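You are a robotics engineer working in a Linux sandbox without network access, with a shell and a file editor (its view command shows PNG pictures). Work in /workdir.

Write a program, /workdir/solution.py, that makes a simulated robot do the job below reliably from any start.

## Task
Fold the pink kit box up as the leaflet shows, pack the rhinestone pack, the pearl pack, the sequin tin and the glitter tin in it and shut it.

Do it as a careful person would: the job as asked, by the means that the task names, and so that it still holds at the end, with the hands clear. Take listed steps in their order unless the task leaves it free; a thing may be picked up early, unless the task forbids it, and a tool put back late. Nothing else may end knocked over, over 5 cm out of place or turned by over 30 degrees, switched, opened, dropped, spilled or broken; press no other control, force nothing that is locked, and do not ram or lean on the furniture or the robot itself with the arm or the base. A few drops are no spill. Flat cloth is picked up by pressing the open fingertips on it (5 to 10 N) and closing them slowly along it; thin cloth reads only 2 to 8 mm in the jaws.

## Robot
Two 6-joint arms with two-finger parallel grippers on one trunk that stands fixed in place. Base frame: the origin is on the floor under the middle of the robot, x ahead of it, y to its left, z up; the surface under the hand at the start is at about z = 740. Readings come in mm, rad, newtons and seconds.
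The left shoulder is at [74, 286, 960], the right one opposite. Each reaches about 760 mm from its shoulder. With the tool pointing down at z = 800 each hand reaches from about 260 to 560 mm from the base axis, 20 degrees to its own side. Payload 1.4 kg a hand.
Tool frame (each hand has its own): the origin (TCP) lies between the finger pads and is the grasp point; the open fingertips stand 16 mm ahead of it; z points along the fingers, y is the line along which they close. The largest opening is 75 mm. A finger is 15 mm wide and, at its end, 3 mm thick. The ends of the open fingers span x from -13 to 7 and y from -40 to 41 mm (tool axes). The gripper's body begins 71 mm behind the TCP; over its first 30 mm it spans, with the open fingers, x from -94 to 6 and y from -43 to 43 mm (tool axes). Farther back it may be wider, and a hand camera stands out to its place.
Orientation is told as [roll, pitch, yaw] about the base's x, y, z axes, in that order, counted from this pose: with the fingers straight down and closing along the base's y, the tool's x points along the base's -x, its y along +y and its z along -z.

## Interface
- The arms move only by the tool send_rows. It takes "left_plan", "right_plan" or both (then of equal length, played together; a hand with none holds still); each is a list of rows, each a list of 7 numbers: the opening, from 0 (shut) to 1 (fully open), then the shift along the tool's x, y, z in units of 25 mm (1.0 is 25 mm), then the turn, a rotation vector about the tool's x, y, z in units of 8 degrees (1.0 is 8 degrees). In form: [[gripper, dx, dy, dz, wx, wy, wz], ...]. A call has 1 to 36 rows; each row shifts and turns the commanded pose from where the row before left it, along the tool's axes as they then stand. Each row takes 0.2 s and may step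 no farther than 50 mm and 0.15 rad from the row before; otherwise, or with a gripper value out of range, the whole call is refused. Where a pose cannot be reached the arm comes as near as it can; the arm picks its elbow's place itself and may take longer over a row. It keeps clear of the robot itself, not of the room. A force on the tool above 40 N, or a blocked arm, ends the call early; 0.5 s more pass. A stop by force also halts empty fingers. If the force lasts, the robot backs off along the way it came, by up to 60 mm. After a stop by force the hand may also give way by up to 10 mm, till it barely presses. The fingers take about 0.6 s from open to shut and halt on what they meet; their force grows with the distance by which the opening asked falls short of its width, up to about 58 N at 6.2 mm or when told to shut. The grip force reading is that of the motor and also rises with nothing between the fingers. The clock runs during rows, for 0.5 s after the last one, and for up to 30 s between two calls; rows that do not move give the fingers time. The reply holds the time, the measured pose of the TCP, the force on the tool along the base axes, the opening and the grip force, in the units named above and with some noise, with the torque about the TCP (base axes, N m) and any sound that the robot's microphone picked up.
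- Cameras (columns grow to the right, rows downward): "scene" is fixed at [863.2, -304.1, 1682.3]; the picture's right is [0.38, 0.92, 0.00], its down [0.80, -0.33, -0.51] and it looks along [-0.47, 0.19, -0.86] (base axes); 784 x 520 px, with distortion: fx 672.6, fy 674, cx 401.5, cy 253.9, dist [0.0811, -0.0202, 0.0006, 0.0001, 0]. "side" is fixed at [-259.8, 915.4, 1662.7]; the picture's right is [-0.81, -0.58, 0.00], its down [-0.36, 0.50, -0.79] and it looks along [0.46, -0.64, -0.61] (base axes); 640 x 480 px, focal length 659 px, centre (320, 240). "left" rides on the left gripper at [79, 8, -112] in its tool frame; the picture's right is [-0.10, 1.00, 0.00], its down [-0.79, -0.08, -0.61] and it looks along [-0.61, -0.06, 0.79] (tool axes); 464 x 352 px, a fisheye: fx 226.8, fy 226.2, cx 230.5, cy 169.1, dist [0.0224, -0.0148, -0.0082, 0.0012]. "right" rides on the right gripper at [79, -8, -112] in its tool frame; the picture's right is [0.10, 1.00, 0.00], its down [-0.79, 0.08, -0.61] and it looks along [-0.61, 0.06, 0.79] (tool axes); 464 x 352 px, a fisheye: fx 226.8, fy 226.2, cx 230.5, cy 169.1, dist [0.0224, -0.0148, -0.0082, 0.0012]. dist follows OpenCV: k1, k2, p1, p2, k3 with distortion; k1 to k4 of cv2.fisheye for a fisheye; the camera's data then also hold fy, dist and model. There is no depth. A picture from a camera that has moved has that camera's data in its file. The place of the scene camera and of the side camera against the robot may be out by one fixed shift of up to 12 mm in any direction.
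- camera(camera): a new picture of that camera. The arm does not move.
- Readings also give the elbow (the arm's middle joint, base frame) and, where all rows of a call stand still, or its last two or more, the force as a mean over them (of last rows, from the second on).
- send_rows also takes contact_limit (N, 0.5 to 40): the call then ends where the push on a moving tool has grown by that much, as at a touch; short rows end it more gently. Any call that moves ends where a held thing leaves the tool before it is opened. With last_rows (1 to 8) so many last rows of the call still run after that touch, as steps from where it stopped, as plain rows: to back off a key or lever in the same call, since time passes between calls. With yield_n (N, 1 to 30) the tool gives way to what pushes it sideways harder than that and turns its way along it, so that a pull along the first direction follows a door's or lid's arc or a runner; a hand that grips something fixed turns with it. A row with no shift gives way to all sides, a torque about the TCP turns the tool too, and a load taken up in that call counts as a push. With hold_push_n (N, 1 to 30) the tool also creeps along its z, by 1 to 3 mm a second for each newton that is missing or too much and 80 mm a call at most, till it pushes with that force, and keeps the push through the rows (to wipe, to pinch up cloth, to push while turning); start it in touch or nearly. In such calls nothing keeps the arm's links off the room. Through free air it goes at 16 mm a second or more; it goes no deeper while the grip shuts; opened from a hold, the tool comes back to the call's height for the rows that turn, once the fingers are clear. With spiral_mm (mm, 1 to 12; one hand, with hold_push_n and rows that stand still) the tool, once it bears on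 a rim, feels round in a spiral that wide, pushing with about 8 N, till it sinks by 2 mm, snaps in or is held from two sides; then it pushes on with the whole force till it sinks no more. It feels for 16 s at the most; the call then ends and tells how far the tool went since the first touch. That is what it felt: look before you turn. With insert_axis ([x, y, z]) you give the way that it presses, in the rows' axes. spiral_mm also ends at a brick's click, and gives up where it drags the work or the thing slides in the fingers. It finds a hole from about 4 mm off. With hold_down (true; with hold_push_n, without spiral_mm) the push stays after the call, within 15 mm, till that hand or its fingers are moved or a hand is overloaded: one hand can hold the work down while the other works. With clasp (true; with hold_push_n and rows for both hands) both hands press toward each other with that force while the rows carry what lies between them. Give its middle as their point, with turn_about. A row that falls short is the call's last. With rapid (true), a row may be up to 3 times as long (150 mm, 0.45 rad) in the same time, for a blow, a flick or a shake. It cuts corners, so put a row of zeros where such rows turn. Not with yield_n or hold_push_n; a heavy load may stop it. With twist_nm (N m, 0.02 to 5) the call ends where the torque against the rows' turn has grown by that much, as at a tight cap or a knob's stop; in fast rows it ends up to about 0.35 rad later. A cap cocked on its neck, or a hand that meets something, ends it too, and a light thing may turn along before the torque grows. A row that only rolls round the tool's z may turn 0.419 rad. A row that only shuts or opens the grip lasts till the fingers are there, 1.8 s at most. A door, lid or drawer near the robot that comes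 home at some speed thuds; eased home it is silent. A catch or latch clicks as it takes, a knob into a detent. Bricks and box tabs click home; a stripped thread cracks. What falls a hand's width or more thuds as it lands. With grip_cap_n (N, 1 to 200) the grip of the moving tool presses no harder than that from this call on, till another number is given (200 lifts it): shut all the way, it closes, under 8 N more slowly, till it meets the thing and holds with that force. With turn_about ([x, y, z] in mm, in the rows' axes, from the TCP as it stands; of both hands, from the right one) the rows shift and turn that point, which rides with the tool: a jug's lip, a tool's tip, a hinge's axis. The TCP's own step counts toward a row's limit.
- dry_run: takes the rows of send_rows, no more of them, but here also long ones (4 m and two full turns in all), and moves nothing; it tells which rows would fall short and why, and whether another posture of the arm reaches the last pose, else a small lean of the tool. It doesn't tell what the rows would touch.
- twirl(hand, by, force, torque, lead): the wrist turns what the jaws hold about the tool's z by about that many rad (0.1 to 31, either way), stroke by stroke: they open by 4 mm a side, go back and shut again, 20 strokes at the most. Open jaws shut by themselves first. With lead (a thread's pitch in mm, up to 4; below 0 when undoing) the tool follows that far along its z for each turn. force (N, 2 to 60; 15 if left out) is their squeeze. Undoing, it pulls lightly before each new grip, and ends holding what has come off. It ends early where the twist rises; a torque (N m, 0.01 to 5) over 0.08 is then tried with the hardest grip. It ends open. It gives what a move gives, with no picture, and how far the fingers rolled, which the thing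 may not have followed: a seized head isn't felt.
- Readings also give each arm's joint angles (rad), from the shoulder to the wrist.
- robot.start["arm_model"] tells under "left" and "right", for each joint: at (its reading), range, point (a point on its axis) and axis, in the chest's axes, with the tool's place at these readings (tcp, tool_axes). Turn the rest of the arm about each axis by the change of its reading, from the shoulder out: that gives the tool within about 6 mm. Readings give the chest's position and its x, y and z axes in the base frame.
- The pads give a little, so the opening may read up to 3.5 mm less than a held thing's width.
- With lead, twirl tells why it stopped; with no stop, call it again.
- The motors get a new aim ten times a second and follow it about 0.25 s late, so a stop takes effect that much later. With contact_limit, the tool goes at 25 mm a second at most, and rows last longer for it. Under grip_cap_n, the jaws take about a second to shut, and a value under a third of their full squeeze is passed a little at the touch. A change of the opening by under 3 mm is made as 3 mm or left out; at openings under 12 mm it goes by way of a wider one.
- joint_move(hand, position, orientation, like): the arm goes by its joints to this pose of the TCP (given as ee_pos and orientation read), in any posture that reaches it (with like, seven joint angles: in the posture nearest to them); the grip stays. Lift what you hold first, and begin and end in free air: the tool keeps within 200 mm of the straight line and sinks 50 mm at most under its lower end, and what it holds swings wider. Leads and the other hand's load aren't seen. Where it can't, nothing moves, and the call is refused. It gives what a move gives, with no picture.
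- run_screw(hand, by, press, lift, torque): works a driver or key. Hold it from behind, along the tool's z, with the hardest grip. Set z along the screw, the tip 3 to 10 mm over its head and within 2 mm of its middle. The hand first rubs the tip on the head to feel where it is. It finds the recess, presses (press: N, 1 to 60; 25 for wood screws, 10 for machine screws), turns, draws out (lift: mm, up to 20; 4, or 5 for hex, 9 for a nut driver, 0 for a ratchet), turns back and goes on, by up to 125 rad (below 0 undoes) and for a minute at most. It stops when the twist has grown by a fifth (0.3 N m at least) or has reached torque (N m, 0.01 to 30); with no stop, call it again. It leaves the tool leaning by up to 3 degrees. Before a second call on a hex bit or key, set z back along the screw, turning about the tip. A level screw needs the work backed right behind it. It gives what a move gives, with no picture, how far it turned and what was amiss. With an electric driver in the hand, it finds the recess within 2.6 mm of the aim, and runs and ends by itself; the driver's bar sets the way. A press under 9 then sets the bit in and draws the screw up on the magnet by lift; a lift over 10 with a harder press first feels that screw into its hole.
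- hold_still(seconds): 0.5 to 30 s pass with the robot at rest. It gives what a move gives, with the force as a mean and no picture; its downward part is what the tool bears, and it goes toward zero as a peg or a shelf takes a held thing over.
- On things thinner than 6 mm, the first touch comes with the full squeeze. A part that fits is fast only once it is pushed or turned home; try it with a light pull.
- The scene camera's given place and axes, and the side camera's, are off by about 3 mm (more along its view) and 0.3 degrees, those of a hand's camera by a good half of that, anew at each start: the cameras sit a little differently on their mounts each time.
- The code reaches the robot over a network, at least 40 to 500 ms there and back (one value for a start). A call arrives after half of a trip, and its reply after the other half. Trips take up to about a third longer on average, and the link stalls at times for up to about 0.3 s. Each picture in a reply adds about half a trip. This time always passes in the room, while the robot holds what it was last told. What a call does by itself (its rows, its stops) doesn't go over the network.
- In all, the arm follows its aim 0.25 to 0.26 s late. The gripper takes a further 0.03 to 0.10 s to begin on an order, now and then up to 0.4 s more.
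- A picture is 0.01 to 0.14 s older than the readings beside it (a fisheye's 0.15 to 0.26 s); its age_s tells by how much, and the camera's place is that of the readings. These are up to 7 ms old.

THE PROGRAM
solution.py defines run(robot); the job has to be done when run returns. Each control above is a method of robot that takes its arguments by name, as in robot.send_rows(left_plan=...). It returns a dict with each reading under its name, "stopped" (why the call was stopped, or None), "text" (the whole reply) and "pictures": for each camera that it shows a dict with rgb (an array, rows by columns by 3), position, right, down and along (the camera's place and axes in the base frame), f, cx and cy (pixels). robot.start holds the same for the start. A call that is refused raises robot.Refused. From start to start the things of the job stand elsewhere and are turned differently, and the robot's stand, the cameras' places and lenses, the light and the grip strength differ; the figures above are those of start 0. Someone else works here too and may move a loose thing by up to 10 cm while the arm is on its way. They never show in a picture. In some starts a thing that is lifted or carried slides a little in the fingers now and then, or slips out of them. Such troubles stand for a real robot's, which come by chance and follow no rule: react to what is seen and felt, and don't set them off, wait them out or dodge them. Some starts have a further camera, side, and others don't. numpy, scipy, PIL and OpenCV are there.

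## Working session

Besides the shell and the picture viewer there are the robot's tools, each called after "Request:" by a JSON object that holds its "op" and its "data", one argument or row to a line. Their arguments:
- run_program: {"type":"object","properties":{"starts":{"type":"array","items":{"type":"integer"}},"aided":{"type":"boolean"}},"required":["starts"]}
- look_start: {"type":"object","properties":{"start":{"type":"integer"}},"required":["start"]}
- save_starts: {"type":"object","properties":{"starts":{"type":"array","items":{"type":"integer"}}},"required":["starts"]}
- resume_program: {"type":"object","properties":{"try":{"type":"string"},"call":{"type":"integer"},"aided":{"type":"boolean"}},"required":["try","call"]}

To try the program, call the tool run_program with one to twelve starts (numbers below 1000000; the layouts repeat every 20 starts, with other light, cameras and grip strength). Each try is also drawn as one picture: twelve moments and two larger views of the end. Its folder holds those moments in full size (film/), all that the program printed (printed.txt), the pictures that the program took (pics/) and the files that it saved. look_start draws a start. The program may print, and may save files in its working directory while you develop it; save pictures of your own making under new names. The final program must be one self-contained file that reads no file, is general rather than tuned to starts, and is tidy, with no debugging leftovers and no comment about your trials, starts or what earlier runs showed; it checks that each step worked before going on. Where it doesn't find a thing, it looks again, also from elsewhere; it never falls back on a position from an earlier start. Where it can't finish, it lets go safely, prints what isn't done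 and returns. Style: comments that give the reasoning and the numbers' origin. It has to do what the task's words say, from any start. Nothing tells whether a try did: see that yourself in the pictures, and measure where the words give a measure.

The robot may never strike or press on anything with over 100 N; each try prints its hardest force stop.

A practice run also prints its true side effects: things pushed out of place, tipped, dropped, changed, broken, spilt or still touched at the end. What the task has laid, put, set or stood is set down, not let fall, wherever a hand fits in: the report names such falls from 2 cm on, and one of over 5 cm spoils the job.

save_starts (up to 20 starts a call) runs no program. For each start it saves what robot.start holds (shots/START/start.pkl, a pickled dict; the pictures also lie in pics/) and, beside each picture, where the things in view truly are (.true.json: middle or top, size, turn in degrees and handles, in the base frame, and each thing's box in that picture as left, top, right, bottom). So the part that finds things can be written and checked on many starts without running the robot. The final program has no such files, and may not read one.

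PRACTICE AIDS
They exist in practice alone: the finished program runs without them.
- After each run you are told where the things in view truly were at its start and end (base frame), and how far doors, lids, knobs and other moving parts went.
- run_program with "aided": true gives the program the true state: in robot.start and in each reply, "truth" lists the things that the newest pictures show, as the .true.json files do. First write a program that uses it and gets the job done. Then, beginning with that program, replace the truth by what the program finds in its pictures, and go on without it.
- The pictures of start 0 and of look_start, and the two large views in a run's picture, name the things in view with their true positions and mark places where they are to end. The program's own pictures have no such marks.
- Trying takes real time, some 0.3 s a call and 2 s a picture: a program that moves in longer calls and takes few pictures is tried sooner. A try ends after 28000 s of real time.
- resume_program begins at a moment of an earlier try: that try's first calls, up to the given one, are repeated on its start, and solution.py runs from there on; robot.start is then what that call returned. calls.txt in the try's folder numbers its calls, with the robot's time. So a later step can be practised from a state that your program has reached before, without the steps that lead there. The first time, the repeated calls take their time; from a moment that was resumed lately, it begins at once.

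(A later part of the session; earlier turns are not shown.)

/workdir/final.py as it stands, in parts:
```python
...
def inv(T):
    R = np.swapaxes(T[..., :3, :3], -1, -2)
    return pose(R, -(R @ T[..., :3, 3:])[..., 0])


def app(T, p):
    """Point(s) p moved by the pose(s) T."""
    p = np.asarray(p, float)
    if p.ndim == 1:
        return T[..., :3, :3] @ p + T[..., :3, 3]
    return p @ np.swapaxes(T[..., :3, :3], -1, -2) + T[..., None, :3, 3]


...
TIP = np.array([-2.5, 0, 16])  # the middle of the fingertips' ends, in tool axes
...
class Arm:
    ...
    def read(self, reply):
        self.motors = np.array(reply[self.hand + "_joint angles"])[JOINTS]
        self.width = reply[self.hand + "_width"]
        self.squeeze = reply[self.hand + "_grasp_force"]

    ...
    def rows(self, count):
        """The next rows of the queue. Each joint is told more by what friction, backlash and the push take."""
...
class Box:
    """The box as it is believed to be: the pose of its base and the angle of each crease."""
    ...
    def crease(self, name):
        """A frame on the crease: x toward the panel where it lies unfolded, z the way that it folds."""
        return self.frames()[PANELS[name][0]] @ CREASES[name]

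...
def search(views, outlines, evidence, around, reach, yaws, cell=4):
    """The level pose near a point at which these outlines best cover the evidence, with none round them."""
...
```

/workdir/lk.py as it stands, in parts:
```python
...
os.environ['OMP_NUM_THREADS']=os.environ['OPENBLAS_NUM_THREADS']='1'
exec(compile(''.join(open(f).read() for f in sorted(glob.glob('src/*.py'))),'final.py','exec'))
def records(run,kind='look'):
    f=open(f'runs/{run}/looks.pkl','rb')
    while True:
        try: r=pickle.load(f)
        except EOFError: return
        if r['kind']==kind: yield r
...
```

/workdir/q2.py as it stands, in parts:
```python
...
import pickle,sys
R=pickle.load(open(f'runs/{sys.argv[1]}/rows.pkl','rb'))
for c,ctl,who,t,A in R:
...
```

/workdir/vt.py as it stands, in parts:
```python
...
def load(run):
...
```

View /workdir/runs/060_start42/film.png

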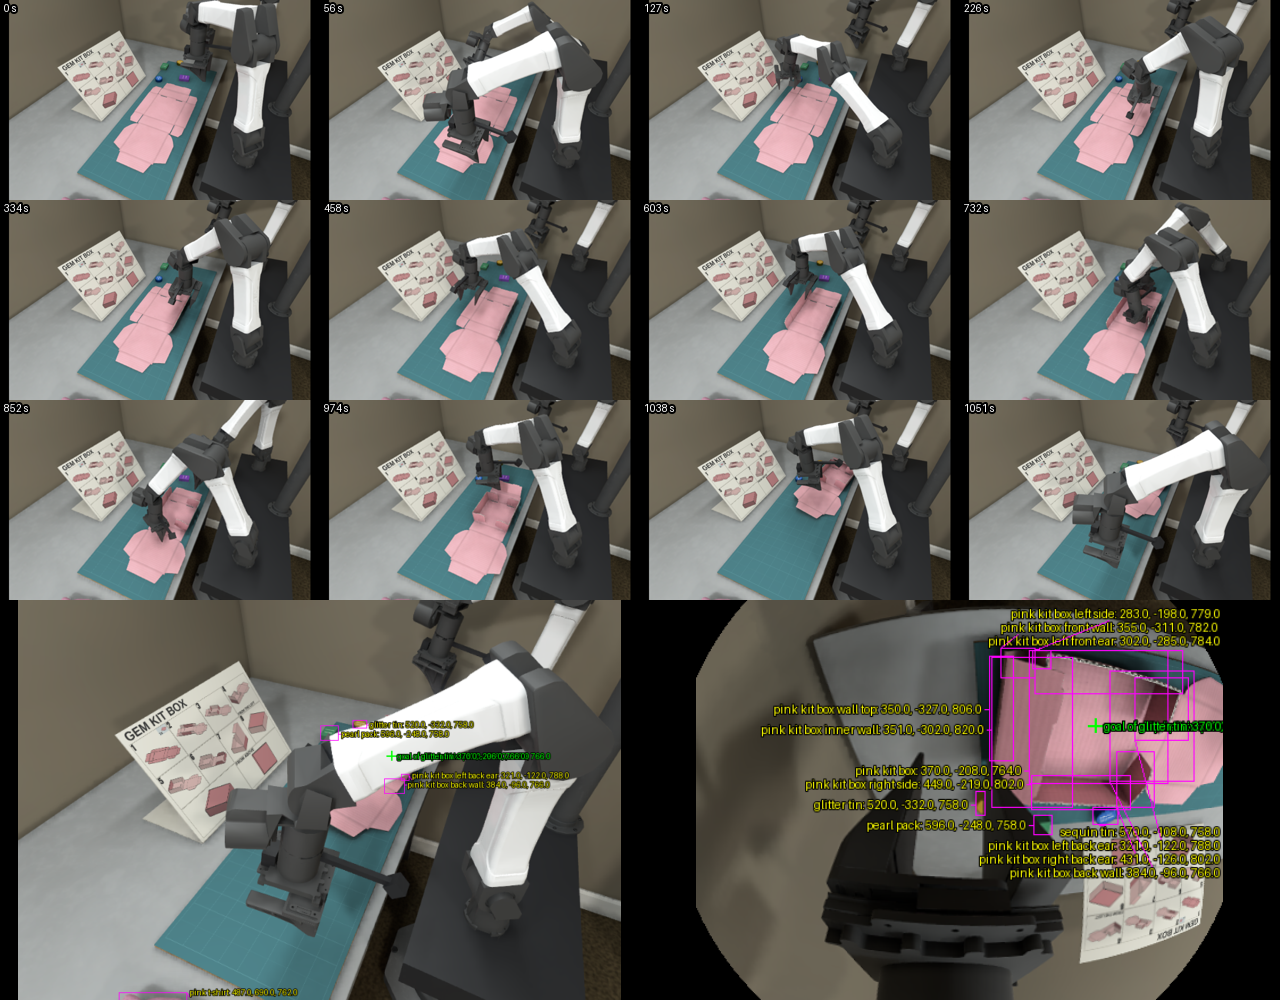

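```bash
cd /workdir && cat lk.py | head -40; cat > q4.py <<'E'
exec(open('final.py').read())
import pickle,sys
# usage: run from to crease ck : tips in the crease's frame
R=pickle.load(open(f'runs/{sys.argv[1]}/rows.pkl','rb'))
def looks(run):
    f=open(f'runs/{run}/looks.pkl','rb')
    while True:
        try: yield pickle.load(f)
        except EOFError: return
B=[(l['call'],l['after']) for l in looks(sys.argv[1]) if l['kind']=='look']
for c,ctl,who,t,A in R:
    if int(sys.argv[2])<=c<=int(sys.argv[3]):
        F=Box(*[b for k,b in B if k<=c][-1]).crease(sys.argv[4])
        s=f'{c} {ctl[:4]} {who[1][:6]}<{who[2][:5]} '
        for a,h in zip(A,'LR'):
            if a['pose'][2,3]<960 and np.linalg.norm(a['pose'][:2,3]-F[:2,3])<330:
                P=inv(F)@a['pose'];G=inv(F)@a['goal']
                tip=app(P,TIP);g=app(G,TIP)
                s+=f"{h} tip{tip.round().astype(int)} lag{(tip-g).round().astype(int)} tilt{np.degrees(np.arctan2(P[0,2],-P[2,2])):.0f}/{np.degrees(np.arctan2(G[0,2],-G[2,2])):.0f} w{a['w']:.0f} g{a['g']:.0f} p{(F[:3,:3].T@a['push']).round().astype(int)} f{(F[:3,:3].T@a['f']).round().astype(int)} "
        print(s.replace('  ',' ').replace('[ ','[').replace('  ',' '))
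E
python3 q4.py 060_start47 965 983 "front wall"; echo;  python3 q4.py 060_start40 1370 1387 "front wall"; echo; python3 q4.py 049_start1 1002 1016 "front wall"
```

```text
"""harness for looks.pkl: records(run), views(rec), true_box(rec), draw(view, box)"""
import sys,glob,pickle,time,os
os.environ['OMP_NUM_THREADS']=os.environ['OPENBLAS_NUM_THREADS']='1'
exec(compile(''.join(open(f).read() for f in sorted(glob.glob('src/*.py'))),'final.py','exec'))
def records(run,kind='look'):
    f=open(f'runs/{run}/looks.pkl','rb')
    while True:
        try: r=pickle.load(f)
        except EOFError: return
        if r['kind']==kind: yield r
def views(r):
    out=[]
    for d in r['views']:
        v=View.__new__(View);v.__dict__.update(d);v.rgb=cv2.imdecode(d['jpg'],1)[...,::-1].copy();v.smooth=cv2.GaussianBlur(v.rgb.astype('f4'),(0,0),.7);v.fitT=v.T;v.T=v.given;out.append(v)
    return out
def true_box(r):
    t=r['truth']['pink kit box'];a={n:r['truth']['pink kit box '+n]['now'] for n in NAMES if 'now' in r['truth'].get('pink kit box '+n,{})}
    return Box(r['off']@pose(rot(Z,t['yaw']),t['centre'][:2]+[LEVEL]),a)
def relook(r,doubts=None,vs=None):
    rig=Rig.__new__(Rig);rig.box=Box(*r['before']);vs=vs or views(r);rig.fixed_views=lambda:[]
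    rig.look(vs,*(r['doubts'] if doubts is None else doubts),**r['k']);return rig.box,vs
def draw(v,box=None,s=2):
    im=cv2.resize(v.rgb[...,::-1],None,fx=s,fy=s,interpolation=cv2.INTER_CUBIC)
    if box:
        e=v.edges(box)
        for p,c in zip(e['pixel'],e['crease']): cv2.circle(im,tuple(np.int32((p+.5)*s*4-2)),5,(255,0,0) if c else(0,200,0),-1,cv2.LINE_AA,2)
    return im
def crop(v,box,mark=None,size=200,out=400,at=(0,0,20)):
    c=v.project(app(box.T,at))[0];s=out/size;im=draw(v,mark,s);return cv2.getRectSubPix(im,(out,out),tuple(map(float,(c+.5)*s)))
def sheet(ims,cols):
    ims=list(ims)
    while len(ims)%cols: ims.append(ims[0]*0)
    cv2.imwrite('v/a.png',np.vstack([np.hstack(ims[i:i+cols]) for i in range(0,len(ims),cols)]))
def sh(n): return ''.join(w[0] for w in n.split()) if n != 'lid' else 'lid'
965 send bring_<shut R tip[3 -5 45] lag[4 -5 -7] tilt-34/-35 w10 g4 p[0 0 -15] f[1 0 14] 
966 send bring_<shut L tip[-146 10 137] lag[5 3 68] tilt41/43 w0 g42 p[0 0 0] f[-2 0 2] R tip[4 -5 45] lag[5 -5 -7] tilt-34/-35 w10 g4 p[0 0 -15] f[1 -2 16] 
967 send bring_<shut L tip[-151 9 67] lag[0 2 -1] tilt43/43 w74 g0 p[0 0 0] f[-1 -1 -2] R tip[4 -5 45] lag[5 -5 -8] tilt-34/-35 w10 g4 p[0 0 -15] f[0 -2 16] 
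968 send bring_<shut L tip[-151 9 67] lag[0 2 -1] tilt43/43 w74 g0 p[0 0 0] f[-3 -1 -1] R tip[89 1 122] lag[0 1 0] tilt-35/-35 w0 g46 p[0 0 0] f[0 0 -2] 
969 send tuck<shut L tip[-150 9 65] lag[-1 2 -2] tilt39/40 w75 g0 p[0 0 -2] f[0 3 -2] R tip[89 1 122] lag[0 1 0] tilt-35/-35 w0 g46 p[0 0 0] f[-2 0 -1] 
970 hold view<view_ L tip[-149 9 65] lag[0 2 -2] tilt39/40 w75 g0 p[0 0 -2] f[-1 0 0] R tip[89 1 122] lag[0 1 0] tilt-35/-35 w0 g46 p[0 0 0] f[-1 0 -1] 
974 send tuck<shut L tip[-150 9 63] lag[-3 2 -4] tilt38/39 w74 g0 p[0 0 -2] f[-2 0 0] R tip[-29 1 116] lag[-4 1 4] tilt-36/-35 w0 g46 p[-4 0 0] f[5 1 2] 
975 send tuck<shut L tip[-149 9 58] lag[-3 2 -6] tilt33/34 w75 g0 p[0 0 -4] f[-2 2 2] R tip[-22 -1 100] lag[-3 -1 3] tilt-36/-35 w0 g46 p[-4 0 0] f[3 1 2] 
976 send tuck<shut L tip[-150 8 55] lag[-6 1 -6] tilt27/29 w74 g0 p[0 0 -4] f[-3 0 3] R tip[-19 -1 86] lag[-4 -1 5] tilt-36/-35 w0 g46 p[-4 0 0] f[4 0 3] 
977 send tuck<shut L tip[-150 8 56] lag[-8 1 -3] tilt24/25 w74 g0 p[0 0 -4] f[-7 -3 11] R tip[-20 -1 85] lag[-6 -1 16] tilt-38/-35 w0 g46 p[-4 0 0] f[6 0 8] 
978 send tuck<shut L tip[-151 8 59] lag[-10 1 1] tilt20/22 w74 g0 p[0 0 -4] f[-9 -3 13] R tip[-20 -1 84] lag[-7 -1 26] tilt-39/-35 w0 g46 p[-4 0 0] f[8 -2 12] 
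979 send tuck<shut L tip[-146 4 52] lag[-5 -3 -6] tilt20/22 w75 g0 p[0 0 -4] f[-1 0 3] R tip[36 -3 74] lag[-1 -3 1] tilt-36/-35 w0 g46 p[0 0 0] f[-1 5 -1] 
980 send tuck<shut L tip[-146 3 50] lag[-8 -4 0] tilt9/10 w74 g0 p[0 0 -12] f[-6 -4 19] R tip[37 -3 74] lag[-1 -3 0] tilt-36/-35 w0 g46 p[0 0 0] f[0 3 -2] 
981 hold tuck<shut L tip[-146 3 50] lag[-8 -4 0] tilt9/10 w74 g0 p[0 0 -12] f[-5 -2 18] R tip[37 -3 75] lag[0 -3 1] tilt-36/-35 w0 g46 p[0 0 0] f[-1 2 -2] 
982 send tuck<shut L tip[-232 10 161] lag[1 2 1] tilt10/10 w75 g0 p[0 0 0] f[1 2 -2] R tip[38 -4 74] lag[0 -4 1] tilt-36/-35 w0 g46 p[0 0 0] f[-1 2 0] 
983 send travel<park R tip[38 -4 74] lag[0 -4 1] tilt-36/-35 w0 g46 p[0 0 0] f[-1 1 0] 

1370 send bring_<shut L tip[-151 12 134] lag[-1 5 66] tilt40/43 w0 g44 p[0 0 0] f[-2 0 3] R tip[6 -6 46] lag[7 -6 -6] tilt-34/-35 w11 g4 p[0 0 -15] f[0 0 15] 
1371 send bring_<shut L tip[-157 14 69] lag[-6 7 1] tilt43/43 w75 g0 p[0 0 0] f[-2 1 -1] R tip[6 -6 45] lag[6 -6 -7] tilt-34/-35 w11 g4 p[0 0 -15] f[0 0 16] 
1372 send bring_<shut L tip[-156 13 69] lag[-5 6 0] tilt43/43 w75 g0 p[0 0 0] f[-1 1 -1] R tip[89 3 121] lag[0 3 -1] tilt-35/-35 w0 g44 p[0 0 0] f[-1 0 -2] 
1373 send tuck<shut L tip[-155 13 67] lag[-6 6 0] tilt39/40 w75 g0 p[0 0 -2] f[-1 1 0] R tip[89 3 121] lag[0 3 -1] tilt-35/-35 w0 g44 p[0 0 0] f[-1 0 -2] 
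1374 hold view<view_ L tip[-155 13 66] lag[-6 6 0] tilt39/40 w75 g0 p[0 0 -2] f[-1 0 0] R tip[89 3 121] lag[0 3 -1] tilt-35/-35 w0 g45 p[0 0 0] f[0 0 0] 
1378 send tuck<shut L tip[-154 12 65] lag[-7 6 -2] tilt38/39 w74 g0 p[0 0 -2] f[-3 0 0] R tip[-30 4 118] lag[-5 4 6] tilt-36/-35 w0 g44 p[-4 0 0] f[6 -5 1] 
1379 send tuck<shut L tip[-152 13 62] lag[-8 6 -2] tilt32/34 w75 g0 p[0 0 -4] f[0 4 0] R tip[-24 2 102] lag[-5 2 6] tilt-36/-35 w0 g45 p[-4 0 0] f[3 -1 1] 
1380 send tuck<shut L tip[-155 8 55] lag[-13 2 -6] tilt26/29 w75 g0 p[0 0 -4] f[-2 -1 1] R tip[-21 1 85] lag[-6 1 4] tilt-36/-35 w0 g45 p[-4 0 0] f[2 1 1] 
1381 send tuck<shut L tip[-155 9 55] lag[-14 2 -5] tilt23/25 w74 g0 p[0 0 -4] f[-7 -3 9] R tip[-21 1 81] lag[-7 1 12] tilt-37/-35 w0 g45 p[-4 0 0] f[4 0 5] 
1382 send tuck<shut L tip[-157 9 57] lag[-16 2 0] tilt19/22 w74 g0 p[0 0 -4] f[-9 -4 11] R tip[-21 1 81] lag[-8 1 22] tilt-38/-35 w0 g45 p[-4 0 0] f[7 -3 9] 
1383 send tuck<shut L tip[-151 6 50] lag[-11 -1 -7] tilt19/22 w75 g0 p[0 0 -4] f[-1 0 2] R tip[36 -1 72] lag[-1 -1 -1] tilt-36/-35 w0 g45 p[0 0 0] f[-1 3 -2] 
1384 send tuck<shut L tip[-153 5 49] lag[-15 -1 -1] tilt7/10 w74 g0 p[0 0 -12] f[-5 -3 19] R tip[36 -1 72] lag[-1 -1 -1] tilt-36/-35 w0 g45 p[0 0 0] f[-2 3 -2] 
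1385 hold tuck<shut L tip[-152 5 50] lag[-14 -1 -1] tilt7/10 w74 g0 p[0 0 -12] f[-5 -1 18] R tip[36 -2 73] lag[-1 -2 -1] tilt-36/-35 w0 g44 p[0 0 0] f[-1 3 -2] 
1386 send tuck<shut L tip[-236 5 159] lag[-3 -1 -2] tilt10/10 w75 g0 p[0 0 0] f[1 0 -3] R tip[37 -1 73] lag[-1 -1 -1] tilt-36/-35 w0 g44 p[0 0 0] f[-2 2 0] 
1387 send travel<park R tip[37 -2 72] lag[0 -2 -1] tilt-36/-35 w0 g44 p[0 0 0] f[-2 1 -1] 

1002 send tuck<shut L tip[-154 6 69] lag[-6 -1 2] tilt38/39 w75 g0 p[0 0 -2] f[-2 0 0] R tip[-32 0 118] lag[-7 0 6] tilt-36/-35 w0 g41 p[-4 0 0] f[5 -3 1] 
1003 send tuck<shut L tip[-155 5 63] lag[-9 -2 -2] tilt33/34 w75 g0 p[0 0 -4] f[-1 -1 1] R tip[-27 0 102] lag[-7 0 6] tilt-36/-35 w0 g40 p[-4 0 0] f[2 2 2] 
1004 send tuck<shut L tip[-154 4 60] lag[-10 -3 -2] tilt27/29 w75 g0 p[0 0 -4] f[-1 -1 1] R tip[-23 0 86] lag[-8 0 6] tilt-36/-35 w0 g40 p[-4 0 0] f[2 0 1] 
1005 send tuck<shut L tip[-154 3 57] lag[-11 -3 -2] tilt23/25 w75 g0 p[0 0 -4] f[-2 -3 2] R tip[-20 -1 73] lag[-6 -1 3] tilt-36/-35 w0 g41 p[-4 0 0] f[3 0 1] 
1006 send tuck<shut L tip[-154 3 53] lag[-12 -4 -4] tilt19/21 w75 g0 p[0 0 -4] f[-3 -2 4] R tip[-19 -3 60] lag[-7 -3 2] tilt-36/-35 w0 g41 p[-4 0 0] f[3 1 1] 
1007 send tuck<shut L tip[-154 3 53] lag[-12 -4 -4] tilt19/21 w75 g0 p[0 0 -4] f[-2 -2 2] R tip[34 -3 73] lag[-3 -3 0] tilt-35/-35 w0 g41 p[0 0 0] f[-1 3 -2] 
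1008 send tuck<shut L tip[-153 -1 49] lag[-14 -8 -2] tilt8/10 w75 g0 p[0 0 -12] f[-3 0 12] R tip[34 -3 73] lag[-3 -3 0] tilt-35/-35 w0 g41 p[0 0 0] f[-1 3 -2] 
1009 hold tuck<shut L tip[-152 -2 48] lag[-13 -8 -2] tilt8/10 w75 g0 p[0 0 -12] f[-4 -1 13] R tip[34 -3 73] lag[-3 -3 0] tilt-35/-35 w0 g41 p[0 0 0] f[-2 2 0] 
1010 send tuck<shut L tip[-235 3 163] lag[-1 -3 2] tilt10/10 w75 g0 p[0 0 0] f[1 1 -2] R tip[34 -4 73] lag[-3 -4 0] tilt-35/-35 w0 g40 p[0 0 0] f[-1 2 0] 
1011 send travel<park R tip[34 -4 73] lag[-3 -4 0] tilt-35/-35 w0 g41 p[0 0 0] f[-2 2 -1] 
1012 send travel<park 
1015 send travel<peer R tip[15 7 163] lag[-3 0 -2] tilt-29/-29 w75 g0 p[0 0 0] f[2 -4 -1] 
1016 hold view<view_ R tip[15 7 163] lag[-3 0 -2] tilt-29/-29 w75 g0 p[0 0 0] f[2 -3 0] 
```

```bash
cd /workdir && python3 q4.py 060_start53 202 220 "left side"; python3 - <<'E'
import pickle,numpy as np
R=pickle.load(open('runs/060_start53/rows.pkl','rb'))
for c,ctl,who,t,A in R:
    if 202<=c<=219: print(c,A[0]['motors'].round(2))
c=pickle.load(open('runs/060_start53/ck_115.pkl','rb'));a=c['arms'][0];print(a['limits'].round(2).T,a['errors'][:6].round(3))
E
python3 q4.py 060_start42 463 482 "front wall"
```

```text
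202 send lift<fold L tip[19 8 -1] lag[5 1 -4] tilt1/0 w65 g0 p[0 0 -22] f[4 0 21] 
203 send lift<fold L tip[17 8 -1] lag[5 1 -4] tilt1/0 w62 g0 p[0 0 -22] f[4 1 21] 
204 send lift<fold L tip[18 8 -1] lag[7 0 -4] tilt1/0 w61 g11 p[0 0 -22] f[2 1 20] 
205 send lift<fold L tip[17 7 1] lag[6 0 -5] tilt6/5 w60 g7 p[0 0 -22] f[2 0 21] 
206 send lift<fold L tip[16 8 5] lag[7 1 -4] tilt11/10 w56 g4 p[0 0 -22] f[3 0 21] 
207 send lift<fold L tip[14 8 7] lag[7 0 -4] tilt16/14 w54 g6 p[0 0 -22] f[4 -1 21] 
208 send lift<fold L tip[13 7 8] lag[9 0 -4] tilt21/19 w51 g6 p[0 0 -22] f[4 -1 21] 
209 send lift<fold L tip[12 7 10] lag[8 0 -5] tilt25/24 w50 g2 p[0 0 -22] f[5 0 21] 
210 send bend_o<fold L tip[3 6 22] lag[16 -1 15] tilt28/24 w19 g16 p[0 0 -22] f[5 -1 26] 
211 hold fold<fold_ L tip[3 8 11] lag[15 0 3] tilt28/24 w16 g2 p[0 0 -22] f[-2 0 0] 
212 send fold<fold_ L tip[1 7 10] lag[-17 0 -68] tilt28/0 w16 g2 p[0 0 0] f[-2 2 0] 
213 join play<fold L tip[1 7 10] lag[0 0 0] tilt28/28 w16 g3 p[0 0 0] f[-1 0 1] 
214 join play<fold L tip[1 7 10] lag[0 0 0] tilt28/28 w16 g3 p[0 0 0] f[1 0 0] 
215 send releas<let_g L tip[6 8 13] lag[5 1 3] tilt29/28 w35 g0 p[0 0 0] f[-4 1 1] 
216 send releas<let_g L tip[12 7 17] lag[10 0 7] tilt30/28 w53 g0 p[0 0 0] f[-2 1 2] 
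217 send releas<let_g L tip[17 7 21] lag[16 0 11] tilt31/28 w70 g0 p[0 0 0] f[-2 2 2] 
218 send releas<let_g L tip[19 7 23] lag[17 0 12] tilt32/28 w75 g0 p[0 0 0] f[-1 1 3] 
219 send releas<let_g L tip[19 7 23] lag[17 0 12] tilt32/28 w75 g0 p[0 0 0] f[-1 0 2] 
220 send releas<let_g L tip[19 7 23] lag[17 0 12] tilt32/28 w75 g0 p[0 0 0] f[-2 2 2] 
202 [ 0.63  0.66  1.82  0.53  1.4  -0.97]
203 [ 0.62  0.66  1.82  0.52  1.4  -0.98]
204 [ 0.62  0.66  1.81  0.53  1.4  -0.98]
205 [ 0.6   0.72  1.71  0.66  1.35 -1.  ]
206 [ 0.58  0.78  1.58  0.8   1.3  -1.03]
207 [ 0.56  0.85  1.46  0.93  1.26 -1.05]
208 [ 0.54  0.94  1.31  1.08  1.23 -1.08]
209 [ 0.52  1.03  1.17  1.22  1.2  -1.11]
210 [ 0.5   1.09  1.    1.36  1.18 -1.13]
211 [ 0.5   1.12  1.    1.34  1.18 -1.13]
212 [ 0.5   1.12  1.    1.33  1.18 -1.13]
213 [ 0.5   1.12  1.    1.33  1.17 -1.13]
214 [ 0.5   1.12  1.    1.33  1.18 -1.13]
215 [ 0.51  1.12  1.    1.35  1.17 -1.13]
216 [ 0.51  1.11  1.01  1.37  1.16 -1.12]
217 [ 0.51  1.1   1.01  1.39  1.15 -1.12]
218 [ 0.51  1.1   1.01  1.4   1.15 -1.11]
219 [ 0.51  1.1   1.01  1.4   1.15 -1.11]
[[-2.58 -1.54  0.03 -1.54  0.03 -2.06]
 [ 3.02  2.06  3.05  1.54  3.11  2.06]] [-0.005  0.011  0.003  0.039 -0.014  0.005]
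463 send travel<grip L tip[-151 94 63] lag[-1 -1 -1] tilt30/31 w28 g0 p[0 0 0] f[0 0 1] 
464 send grip<over L tip[-127 82 19] lag[-2 -4 -3] tilt30/31 w2 g50 p[0 0 0] f[0 0 1] 
465 send hold<over L tip[-127 78 18] lag[-2 -4 -4] tilt30/30 w2 g50 p[0 0 -12] f[0 3 10] 
466 send travel<over L tip[-127 77 17] lag[-2 -4 -4] tilt30/30 w2 g50 p[0 0 -12] f[-1 4 10] R tip[93 0 92] lag[3 0 -2] tilt-50/-50 w0 g39 p[0 0 0] f[1 2 1] 
467 send move<over L tip[-127 77 18] lag[-2 -5 -4] tilt30/30 w2 g50 p[0 0 -12] f[0 2 9] R tip[19 0 67] lag[-2 0 0] tilt-22/-22 w65 g0 p[-1 0 0] f[-1 3 0] 
468 send move<over L tip[-127 77 18] lag[-2 -5 -4] tilt30/30 w2 g51 p[0 0 -12] f[-1 2 9] R tip[10 0 65] lag[4 0 1] tilt-15/-15 w65 g0 p[-2 0 -2] f[6 -5 4] 
469 send move<over L tip[-128 77 18] lag[-3 -4 -4] tilt30/30 w2 g50 p[0 0 -12] f[1 2 9] R tip[0 0 50] lag[2 0 -1] tilt-10/-10 w65 g0 p[-2 0 -4] f[8 -5 5] 
470 send move<over L tip[-127 77 18] lag[-2 -5 -4] tilt30/30 w2 g50 p[0 0 -12] f[-1 0 10] R tip[-5 0 42] lag[-1 0 3] tilt-6/-5 w55 g0 p[-1 0 -6] f[3 -2 6] 
471 send move<over L tip[-127 77 18] lag[-2 -5 -4] tilt30/30 w2 g50 p[0 0 -12] f[0 0 9] R tip[-16 0 23] lag[-5 0 -7] tilt-1/0 w37 g1 p[0 0 -7] f[3 -4 5] 
472 send move<over L tip[-128 77 17] lag[-3 -5 -4] tilt29/30 w2 g50 p[0 0 -12] f[0 0 10] R tip[-15 1 -3] lag[-4 1 -15] tilt-1/0 w30 g1 p[0 0 -7] f[-1 1 5] 
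473 send move<over L tip[-126 78 19] lag[-1 -3 -3] tilt30/30 w2 g50 p[0 0 -12] f[-1 -1 2] R tip[-13 -2 -2] lag[-6 -2 -8] tilt-1/0 w18 g8 p[0 0 -4] f[1 -1 0] 
474 join play<move L tip[-127 79 19] lag[-1 0 0] tilt30/30 w2 g50 p[0 0 0] f[0 0 1] R tip[-12 -1 -3] lag[0 0 0] tilt-1/-1 w18 g9 p[0 0 0] f[1 0 0] 
475 join play<move L tip[-127 79 19] lag[-1 0 0] tilt30/30 w2 g50 p[0 0 0] f[-1 0 0] R tip[-13 -3 -2] lag[0 -1 0] tilt-1/-1 w18 g9 p[0 0 0] f[3 -2 0] 
476 send hold<move L tip[-126 79 19] lag[-1 -3 -2] tilt30/30 w2 g50 p[0 0 -12] f[-2 -2 -1] R tip[-13 -2 -2] lag[-1 -1 0] tilt-1/-1 w18 g8 p[0 0 0] f[2 -2 0] 
477 join play<hold L tip[-126 78 19] lag[0 -1 0] tilt30/30 w2 g50 p[0 0 0] f[0 0 0] R tip[-13 -3 -2] lag[0 0 0] tilt-1/-1 w18 g8 p[0 0 0] f[1 -1 0] 
478 join play<hold L tip[-126 78 19] lag[0 -1 0] tilt30/30 w2 g50 p[0 0 0] f[-1 0 -2] R tip[-14 -3 -2] lag[0 0 0] tilt-1/-1 w18 g7 p[0 0 0] f[0 0 0] 
479 send releas<let_g L tip[-159 79 68] lag[-2 -2 -3] tilt30/30 w20 g0 p[0 0 0] f[1 -1 -1] R tip[-14 -3 -2] lag[0 0 0] tilt-1/-1 w18 g6 p[0 0 0] f[0 0 0] 
480 send releas<let_g L tip[-159 79 69] lag[-2 -1 -3] tilt30/30 w20 g0 p[0 0 0] f[0 -1 -1] R tip[-6 -6 51] lag[6 -4 -7] tilt0/-1 w36 g2 p[0 0 0] f[1 -1 -3] 
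481 send travel<park L tip[-159 80 69] lag[-3 0 -2] tilt30/30 w20 g0 p[0 0 0] f[-1 0 -1] 
482 send travel<peer L tip[-29 12 144] lag[1 0 -2] tilt15/15 w75 g0 p[0 0 0] f[0 -2 0] 
```

```bash
cd /workdir && sed -n '/MARK the left lid wing/,/MARK packing the rhin/p' runs/060_start40/log.txt | grep -v "^.*L[0-9]* bring" | sed 's/ inspect//; s/\[[0-9]* [0-9]*s\]//' | paste - - | cut -c1-150;  sed -n '/MARK the sides/,/MARK the ears/p' runs/060_start40/log.txt | sed 's/ inspect//; s/\[[0-9]* [0-9]*s\]//' | cut -c1-110
```

```text
 MARK the left lid wing true: fw90 wt79 iw100 lf58 ls89 lfe90 lbe95 rs89 rfe90 rbe91	 L54 (362,83,-0) e(-0,-1,-0) llw=3/0
  pinch llw l y-10 f-1 r-24 t17: 3>17 g 0,0,0,10,8,0	 L55 (362,83,-0) e(0,-1,-0) llw=2/0
  pinch llw l y-10 f-1 r-24 t17: 2>23 g 0,0,0,1,11,10,9,0	 L56 (363,83,-0) e(-0,-1,-0) llw=2/0
  pinch llw l y-10 f-1 r-24 t17: 2>24 g 0,0,0,5,14,11,10,9,0	 L57 (363,83,-0) e(-0,-0,-0) llw=2/0
  pinch llw l y-10 f-1 r-24 t17: 2>25 g 0,0,0,2,13,12,11,10,0	 L58 (363,84,-0) e(-0,-1,-0) llw=2/0
  pinch llw l y-10 f-1 r-24 t17: 2>20 g 0,1,1,6,12,11,10,0	 L59 (363,85,-0) e(0,-1,-0) llw=2/0
  pinch llw l y-10 f-1 r-24 t17: 2>24 g 0,0,0,0,12,12,11,9,0	 L60 (363,85,-0) e(-1,-0,-0) llw=2/0
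  pinch llw l y-10 f-1 r-24 t17: 2>20 g 0,0,1,2,11,11,10,0	 L61 (364,86,-0) e(-0,0,-0) llw=2/0
  pinch llw l y-10 f-1 r-24 t17: 2>20 g 0,0,4,0,12,10,9,0	 L62 (364,86,-0) e(-0,-0,-0) llw=2/0
  pinch llw l y-10 f-1 r-24 t17: 2>24 g 0,0,0,0,9,11,10,10,9,0	 L63 (364,87,-0) e(-1,-1,-0) llw=2/0
  pinch llw l y-10 f-1 r-24 t17: 2>25 g 0,0,0,2,9,13,11,10,9,0	 L64 (365,87,-0) e(-0,-0,-0) llw=2/0
  pinch llw l y-10 f-1 r-24 t17: 2>25 g 0,0,0,0,12,11,10,8,0	 L65 (365,88,-0) e(0,-1,-0) llw=2/0
  pinch llw l y-10 f-1 r-24 t17: 2>19 g 0,0,0,0,11,10,9,0	 L66 (365,88,-0) e(0,-0,-0) llw=2/0
  pinch llw l y-10 f-1 r-24 t17: 2>20 g 0,0,0,0,10,9,8,0	 L67 (365,89,-0) e(-1,-1,-0) llw=2/0
  pinch llw l y-10 f-1 r-24 t17: 2>20 g 0,2,2,10,8,8,0	 L68 (366,89,0) e(-0,-0,0) llw=2/0
  pinch llw l y-10 f-1 r-24 t17: 2>24 g 0,0,0,1,11,10,10,8,0	 L69 (366,90,0) e(-0,-1,0) llw=2/0
  pinch llw l y-10 f-1 r-24 t17: 2>20 g 0,0,0,0,11,11,9,0	 L70 (366,90,0) e(-0,-0,0) llw=2/0
  pinch llw l y-10 f-1 r-24 t17: 2>25 g 0,0,0,0,3,12,12,10,9,0	 L71 (366,91,0) e(0,-1,0) llw=2/0
  pinch llw l y-10 f-1 r-24 t17: 2>24 g 0,0,0,0,2,14,12,11,10,0	 L72 (367,92,0) e(-0,0,0) llw=2/0
  pinch llw l y-10 f-1 r-24 t17: 2>25 g 0,0,0,0,7,13,12,11,10,0	 L73 (367,92,0) e(-0,-0,0) llw=2/0
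  pinch llw l y-10 f-1 r-24 t17: 2>25 g 0,0,0,0,7,12,11,10,9,0	 L74 (367,93,0) e(0,-0,0) llw=3/0
  pinch llw l y-10 f-1 r-24 t17: 3>25 g 0,0,1,2,6,12,11,10,9,0	 L75 (367,94,0) e(-1,-1,0) llw=3/1
  pinch llw l y-10 f-1 r-24 t17: 3>26 g 0,0,0,1,3,13,12,11,9,0	 L76 (368,95,0) e(-0,0,0) llw=4/1
  pinch llw l y-10 f-1 r-24 t17: 4>27 g 0,0,0,1,0,11,10,10,9,0	 L77 (368,96,0) e(0,0,0) llw=4/2
  pinch llw l y-10 f-1 r-24 t17: 4>26 g 0,0,0,0,3,14,12,11,10,9,8	 L78 (369,97,0) e(-0,-1,0) llw=6/4
  pinch llw l y5 f-1 r-12 t36: 6>60 g 0,0,0,0,0,6,15,16,15,14,12,11,17,17,14,14,13	 L79 (371,99,0) e(-1,0,0) llw=22/23
  pinch llw l y-10 f-1 r-12 t36: 22>93 g 0,0,0,11,7,3,8,2,4,3,6,6,6	 L80 (374,98,-0) e(0,-0,-0) llw=33/36
  pinch llw l y5 f-1 r0 t36: 33>135 g 0,0,0,3,3,2,2,0,0,0,0,0,0,0,0,0,0	 L81 (375,99,-0) e(0,0,-0) llw=68/71
  pinch llw l y-10 f-1 r0 t32: 68>152 g 0,0,0	 L82 (376,99,-0) e(1,0,-0) llw=82/87
  pinch llw l y-10 f-1 r0 t32: 82>152 g 0,0,0	 L83 (376,99,-0) e(1,0,-0) llw=88/90
 MARK the right lid wing true: fw90 wt79 iw100 lf58 ls89 lfe90 lbe94 llw90 rs89 rfe90 rbe90	 L84 (375,99,-0) e(-0,0,-0) rlw=2/0
  pinch rlw l y25 f-1 r0 t17: 2>22 g 0,7,10,9,7,0	 L85 (375,99,0) e(-0,0,0) rlw=4/3
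  pinch rlw l y25 f-1 r0 t17: 4>31 g 0,13,11,8,6,0	 L86 (375,99,0) e(-0,0,0) rlw=6/5
  pinch rlw l y25 f-1 r0 t17: 6>27 g 0,1,14,14,12,10,8,8	 L87 (375,99,0) e(-1,1,0) rlw=9/8
  pinch rlw l y-5 f-1 r-12 t24: 9>45 g 0,11,9,6,6,6,3,1	 L88 (374,99,1) e(-0,-0,-0) rlw=17/17
  pinch rlw l y-5 f1 r24 t24: 17>50 g 0,0,3,9,6,8,7,9,9,8,8,17,15,15	 L89 (370,96,2) e(-0,1,-0) rlw=23/26
  pinch rlw l y-5 f1 r24 t30: 23>94 g 0,0,6,6,5,7,8,7,4,5,2,12,10,8,8	 L90 (368,88,5) e(-1,0,-1) rlw=34/37
  pinch rlw l y10 f1 r12 t32: 34>147 g 0,0,0,0	 L91 (368,87,6) e(-0,0,-0) rlw=85/86
  pinch rlw l y10 f1 r0 t32: 85>152 g 0,0,0	 L92 (368,86,6) e(-0,0,-0) rlw=91/93
 MARK packing the rhinestone pack true: fw90 wt79 iw100 lf57 ls89 lfe90 lbe94 llw90 rs89 rfe90 rbe90 rlw93	
 MARK the sides true: 
 L25 (409,106,3) e(-0,-0,-0) ls=0/-0
  pinch ls l y0 f-1 r0 t17: 0>26 g 0,0,5,13,12,11,8,6,6
 L26 (408,106,3) e(0,-0,-0) ls=8/8
  pinch ls l y-28 f-1 r12 t36: 8>57 g 0,0,0,9,11,10,9,6,7,6,7,7,6,7
 L27 (409,106,3) e(0,-0,-0) ls=24/25
  pinch ls l y-28 f-1 r0 t30: 24>86 g 0,0,0,9,7,9,10,7,5,5,15,13,12,12
 L28 (413,106,3) e(-0,-0,0) ls=31/34
  pinch ls l y-55 f-1 r0 t30: 31>130 g 0,0,2,4,4,2,3,1,0,0,0,0,0,0,0
 L29 (412,106,3) e(0,-0,-0) ls=68/69
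  pinch ls l y-28 f-1 r0 t26: 68>156 g 0,5,4
 L30 (412,106,3) e(-1,-0,-0) ls=79/81
  pinch ls l y-55 f-1 r0 t26: 79>156 g 0,5,4,4
 L31 (413,106,3) e(-0,-0,-0) ls=81/83
  pinch ls l y-55 f-1 r0 t26: 81>161 g 0,4,4,4
 L32 (413,106,3) e(-0,-0,-0) ls=81/83
 L33 bring (413,106,3) e(-0,-0,-0)
 drag to (386,106,0)
 L34 drag (384,105,0) e(-0,-0,0)
 L35 (383,105,-0) e(-1,-0,-0) rs=1/0
  pinch rs l y0 f1 r0 t17: 1>20 g 0,9,10,9,7,4,4
 L36 (384,105,0) e(0,-0,0) rs=5/5
  pinch rs l y55 f1 r12 t24: 5>40 g 0,10,8,7,5,8,5,0
 L37 (383,105,0) e(-0,-0,0) rs=9/8
  pinch rs l y55 f1 r12 t24: 9>41 g 0,4,10,8,6,7,4,5,5
 L38 (379,104,0) e(-1,-0,0) rs=19/18
 STOP stopped in row 1 (left hand): the held thing left the tool; the commanded pose is now the measured one @
 letting go: stopped in row 1 (left hand): the held thing left the tool; the commanded pose is now the measure
 L39 (379,106,0) e(-0,-0,0) rs=24/25
  pinch rs l y55 f1 r12 t24: 24>85 g 0,7,8,6,8,8,8,5,7,4,5,12,12
 L40 (370,104,1) e(0,-0,-0) rs=31/32
  pinch rs l y0 f1 r0 t36: 31>135 g 0,3,4,4,3,3,3,1,0,0,0,0,0,0,0,2,2
 L41 (368,104,1) e(-1,-0,-0) rs=74/75
  pinch rs l y0 f1 r0 t32: 74>156 g 0,3,5,6
 L42 (366,104,1) e(-1,-0,-0) rs=85/86
 MARK the ears true: ls81 rs86
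```

```bash
cd /workdir && cat > ps.py <<'E'
import re,glob,sys,collections
S=collections.defaultdict(list)
for f in sorted(sum((glob.glob(f'runs/{r}_*/log.txt') for r in sys.argv[1].split(',')),[])):
    last={};p=None
    for l in open(f):
        m=re.search(r'pinch (\w+) (\w) y(\S+) f(\S+) r(\S+) t(\d+): (\d+)>(\d+)',l)
        if m: p=m.groups()
        m=re.search(r'inspect.* (ls|rs|lf|llw|rlw)=(\d+)/(-?\d+)',l)
        if m:
            n,t=m[1],int(m[3])
            if p and p[0]==n and n in last and t>=0 and last[n]>=0:
                a=last[n];k=('0-1' if a<2 else '2-5' if a<6 else '6-11' if a<12 else '12-19' if a<20 else '20-35' if a<36 else '36+','g' if p[5]=='17' else 'n',abs(int(p[4])))
                S[k].append(f"{n[-2:] if len(n)>2 else n}{a}>{t}")
            last[n]=t;p=None
for k in sorted(S,key=lambda k:(int(re.match(r'\d+',k[0])[0]),k[1],k[2])): print(k,len(S[k]),' '.join(S[k])[:330])
E
python3 ps.py 049,050,060
```

```text
('0-1', 'g', 0) 44 ls0>9 rs0>8 lf0>10 lw0>0 lw0>0 lw0>0 lw0>0 lw0>1 lw1>0 lw0>1 lw1>3 ls0>0 ls0>9 rs1>10 lf1>11 lw0>2 lw0>11 ls0>8 rs0>9 rs0>6 ls0>0 ls0>0 ls0>1 ls1>8 rs0>6 ls0>8 lw0>4 ls0>10 rs0>8 rs0>4 ls1>10 ls0>8 ls0>8 rs0>5 lf0>10 lw0>3 ls0>8 rs0>9 rs0>5 ls1>9 lf0>10 lw0>3 lw0>5 ls0>7
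('0-1', 'g', 12) 3 lw0>1 lw1>4 rs1>8
('0-1', 'g', 24) 26 lf0>6 lw0>0 lw0>4 lw0>0 lw0>0 lw0>0 lw0>0 lw0>0 lw0>0 lw0>0 lw0>0 lw0>0 lw0>0 lw0>0 lw0>0 lw0>0 lw0>0 lw0>0 lw0>0 lw0>0 lw0>0 lw0>0 lw0>0 lw0>1 lw1>1 lw1>2
('0-1', 'n', 24) 1 lw0>0
('2-5', 'g', 0) 6 lw3>6 lw2>10 lw4>11 lw3>5 lw5>8 lw3>10
('2-5', 'g', 24) 2 lw5>8 lw2>4
('2-5', 'n', 0) 1 rs5>17
('2-5', 'n', 12) 3 rs4>12 rs5>8 lw4>23
('2-5', 'n', 24) 11 lw4>4 lw4>5 lw5>5 lw5>5 lw5>6 lw5>5 lw5>5 lw5>5 lw5>7 lw4>5 lw5>6
('6-11', 'g', 0) 1 lw6>15
('6-11', 'n', 0) 16 ls9>20 lf10>24 lw6>26 lf11>24 lw10>23 ls8>17 ls8>20 rs6>11 rs11>27 ls8>24 lw11>14 ls10>21 ls10>24 lf10>27 lf10>26 lw10>20
('6-11', 'n', 12) 16 rs8>17 ls9>21 rs10>18 rs9>20 rs6>21 lf6>25 lw8>12 rs8>19 ls8>19 rs8>19 ls8>25 rs8>18 lw8>17 rs9>19 ls9>14 ls7>16
('6-11', 'n', 24) 4 lw6>5 lw7>20 lw11>22 ls8>26
('12-19', 'n', 0) 4 ls17>26 lw14>18 lw18>30 rs17>21
('12-19', 'n', 12) 10 rs17>24 rs18>25 lw12>26 rs19>31 rs12>24 ls19>25 rs19>26 rs19>26 ls14>27 ls16>22
('12-19', 'n', 24) 2 lw17>26 lw15>25
('20-35', 'n', 0) 26 ls20>28 ls28>35 lf24>39 lw26>38 lf24>54 lw23>32 lw32>72 rs27>38 rs35>80 ls20>28 ls28>35 ls35>65 rs27>42 ls35>62 ls21>30 ls30>62 rs31>41 ls24>60 ls25>34 ls34>69 rs32>75 lf27>58 rs26>40 lf26>37 lw20>31 lw31>42
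('20-35', 'n', 12) 19 rs24>36 lw31>68 ls21>29 ls29>56 rs25>32 rs32>75 ls26>27 ls27>38 rs20>27 rs21>35 lf25>39 lw26>39 lw30>39 ls25>55 rs26>41 rs25>32 lw23>36 ls27>39 ls22>27
('20-35', 'n', 24) 6 ls35>71 lw20>31 lw22>40 lw26>37 ls26>38 lw25>42
('36+', 'n', 0) 57 ls71>81 rs36>69 rs69>82 lf39>61 lw38>74 lw74>88 lw88>91 lw68>91 ls56>76 ls79>81 ls81>81 rs75>82 lf54>63 lw72>86 lw86>87 lw87>92 lw40>91 ls38>70 rs38>73 rs73>83 rs80>86 ls65>75 ls75>76 ls76>81 rs42>76 rs76>84 ls62>82 lw39>74 lw74>89 ls62>81 rs41>71 rs71>81 rs81>82 rs36>74 rs74>83 ls60>80 rs41>75 rs75>84 ls69>81 ls81>83 ls83>83 rs
('36+', 'n', 12) 14 ls76>79 ls70>81 ls81>82 lf39>59 ls81>80 ls80>83 ls80>83 lw37>86 ls69>80 ls80>83 ls72>82 ls82>83 ls83>83 lw42>85
('36+', 'n', 24) 4 ls81>80 ls80>83 lw39>85 lw85>92
```

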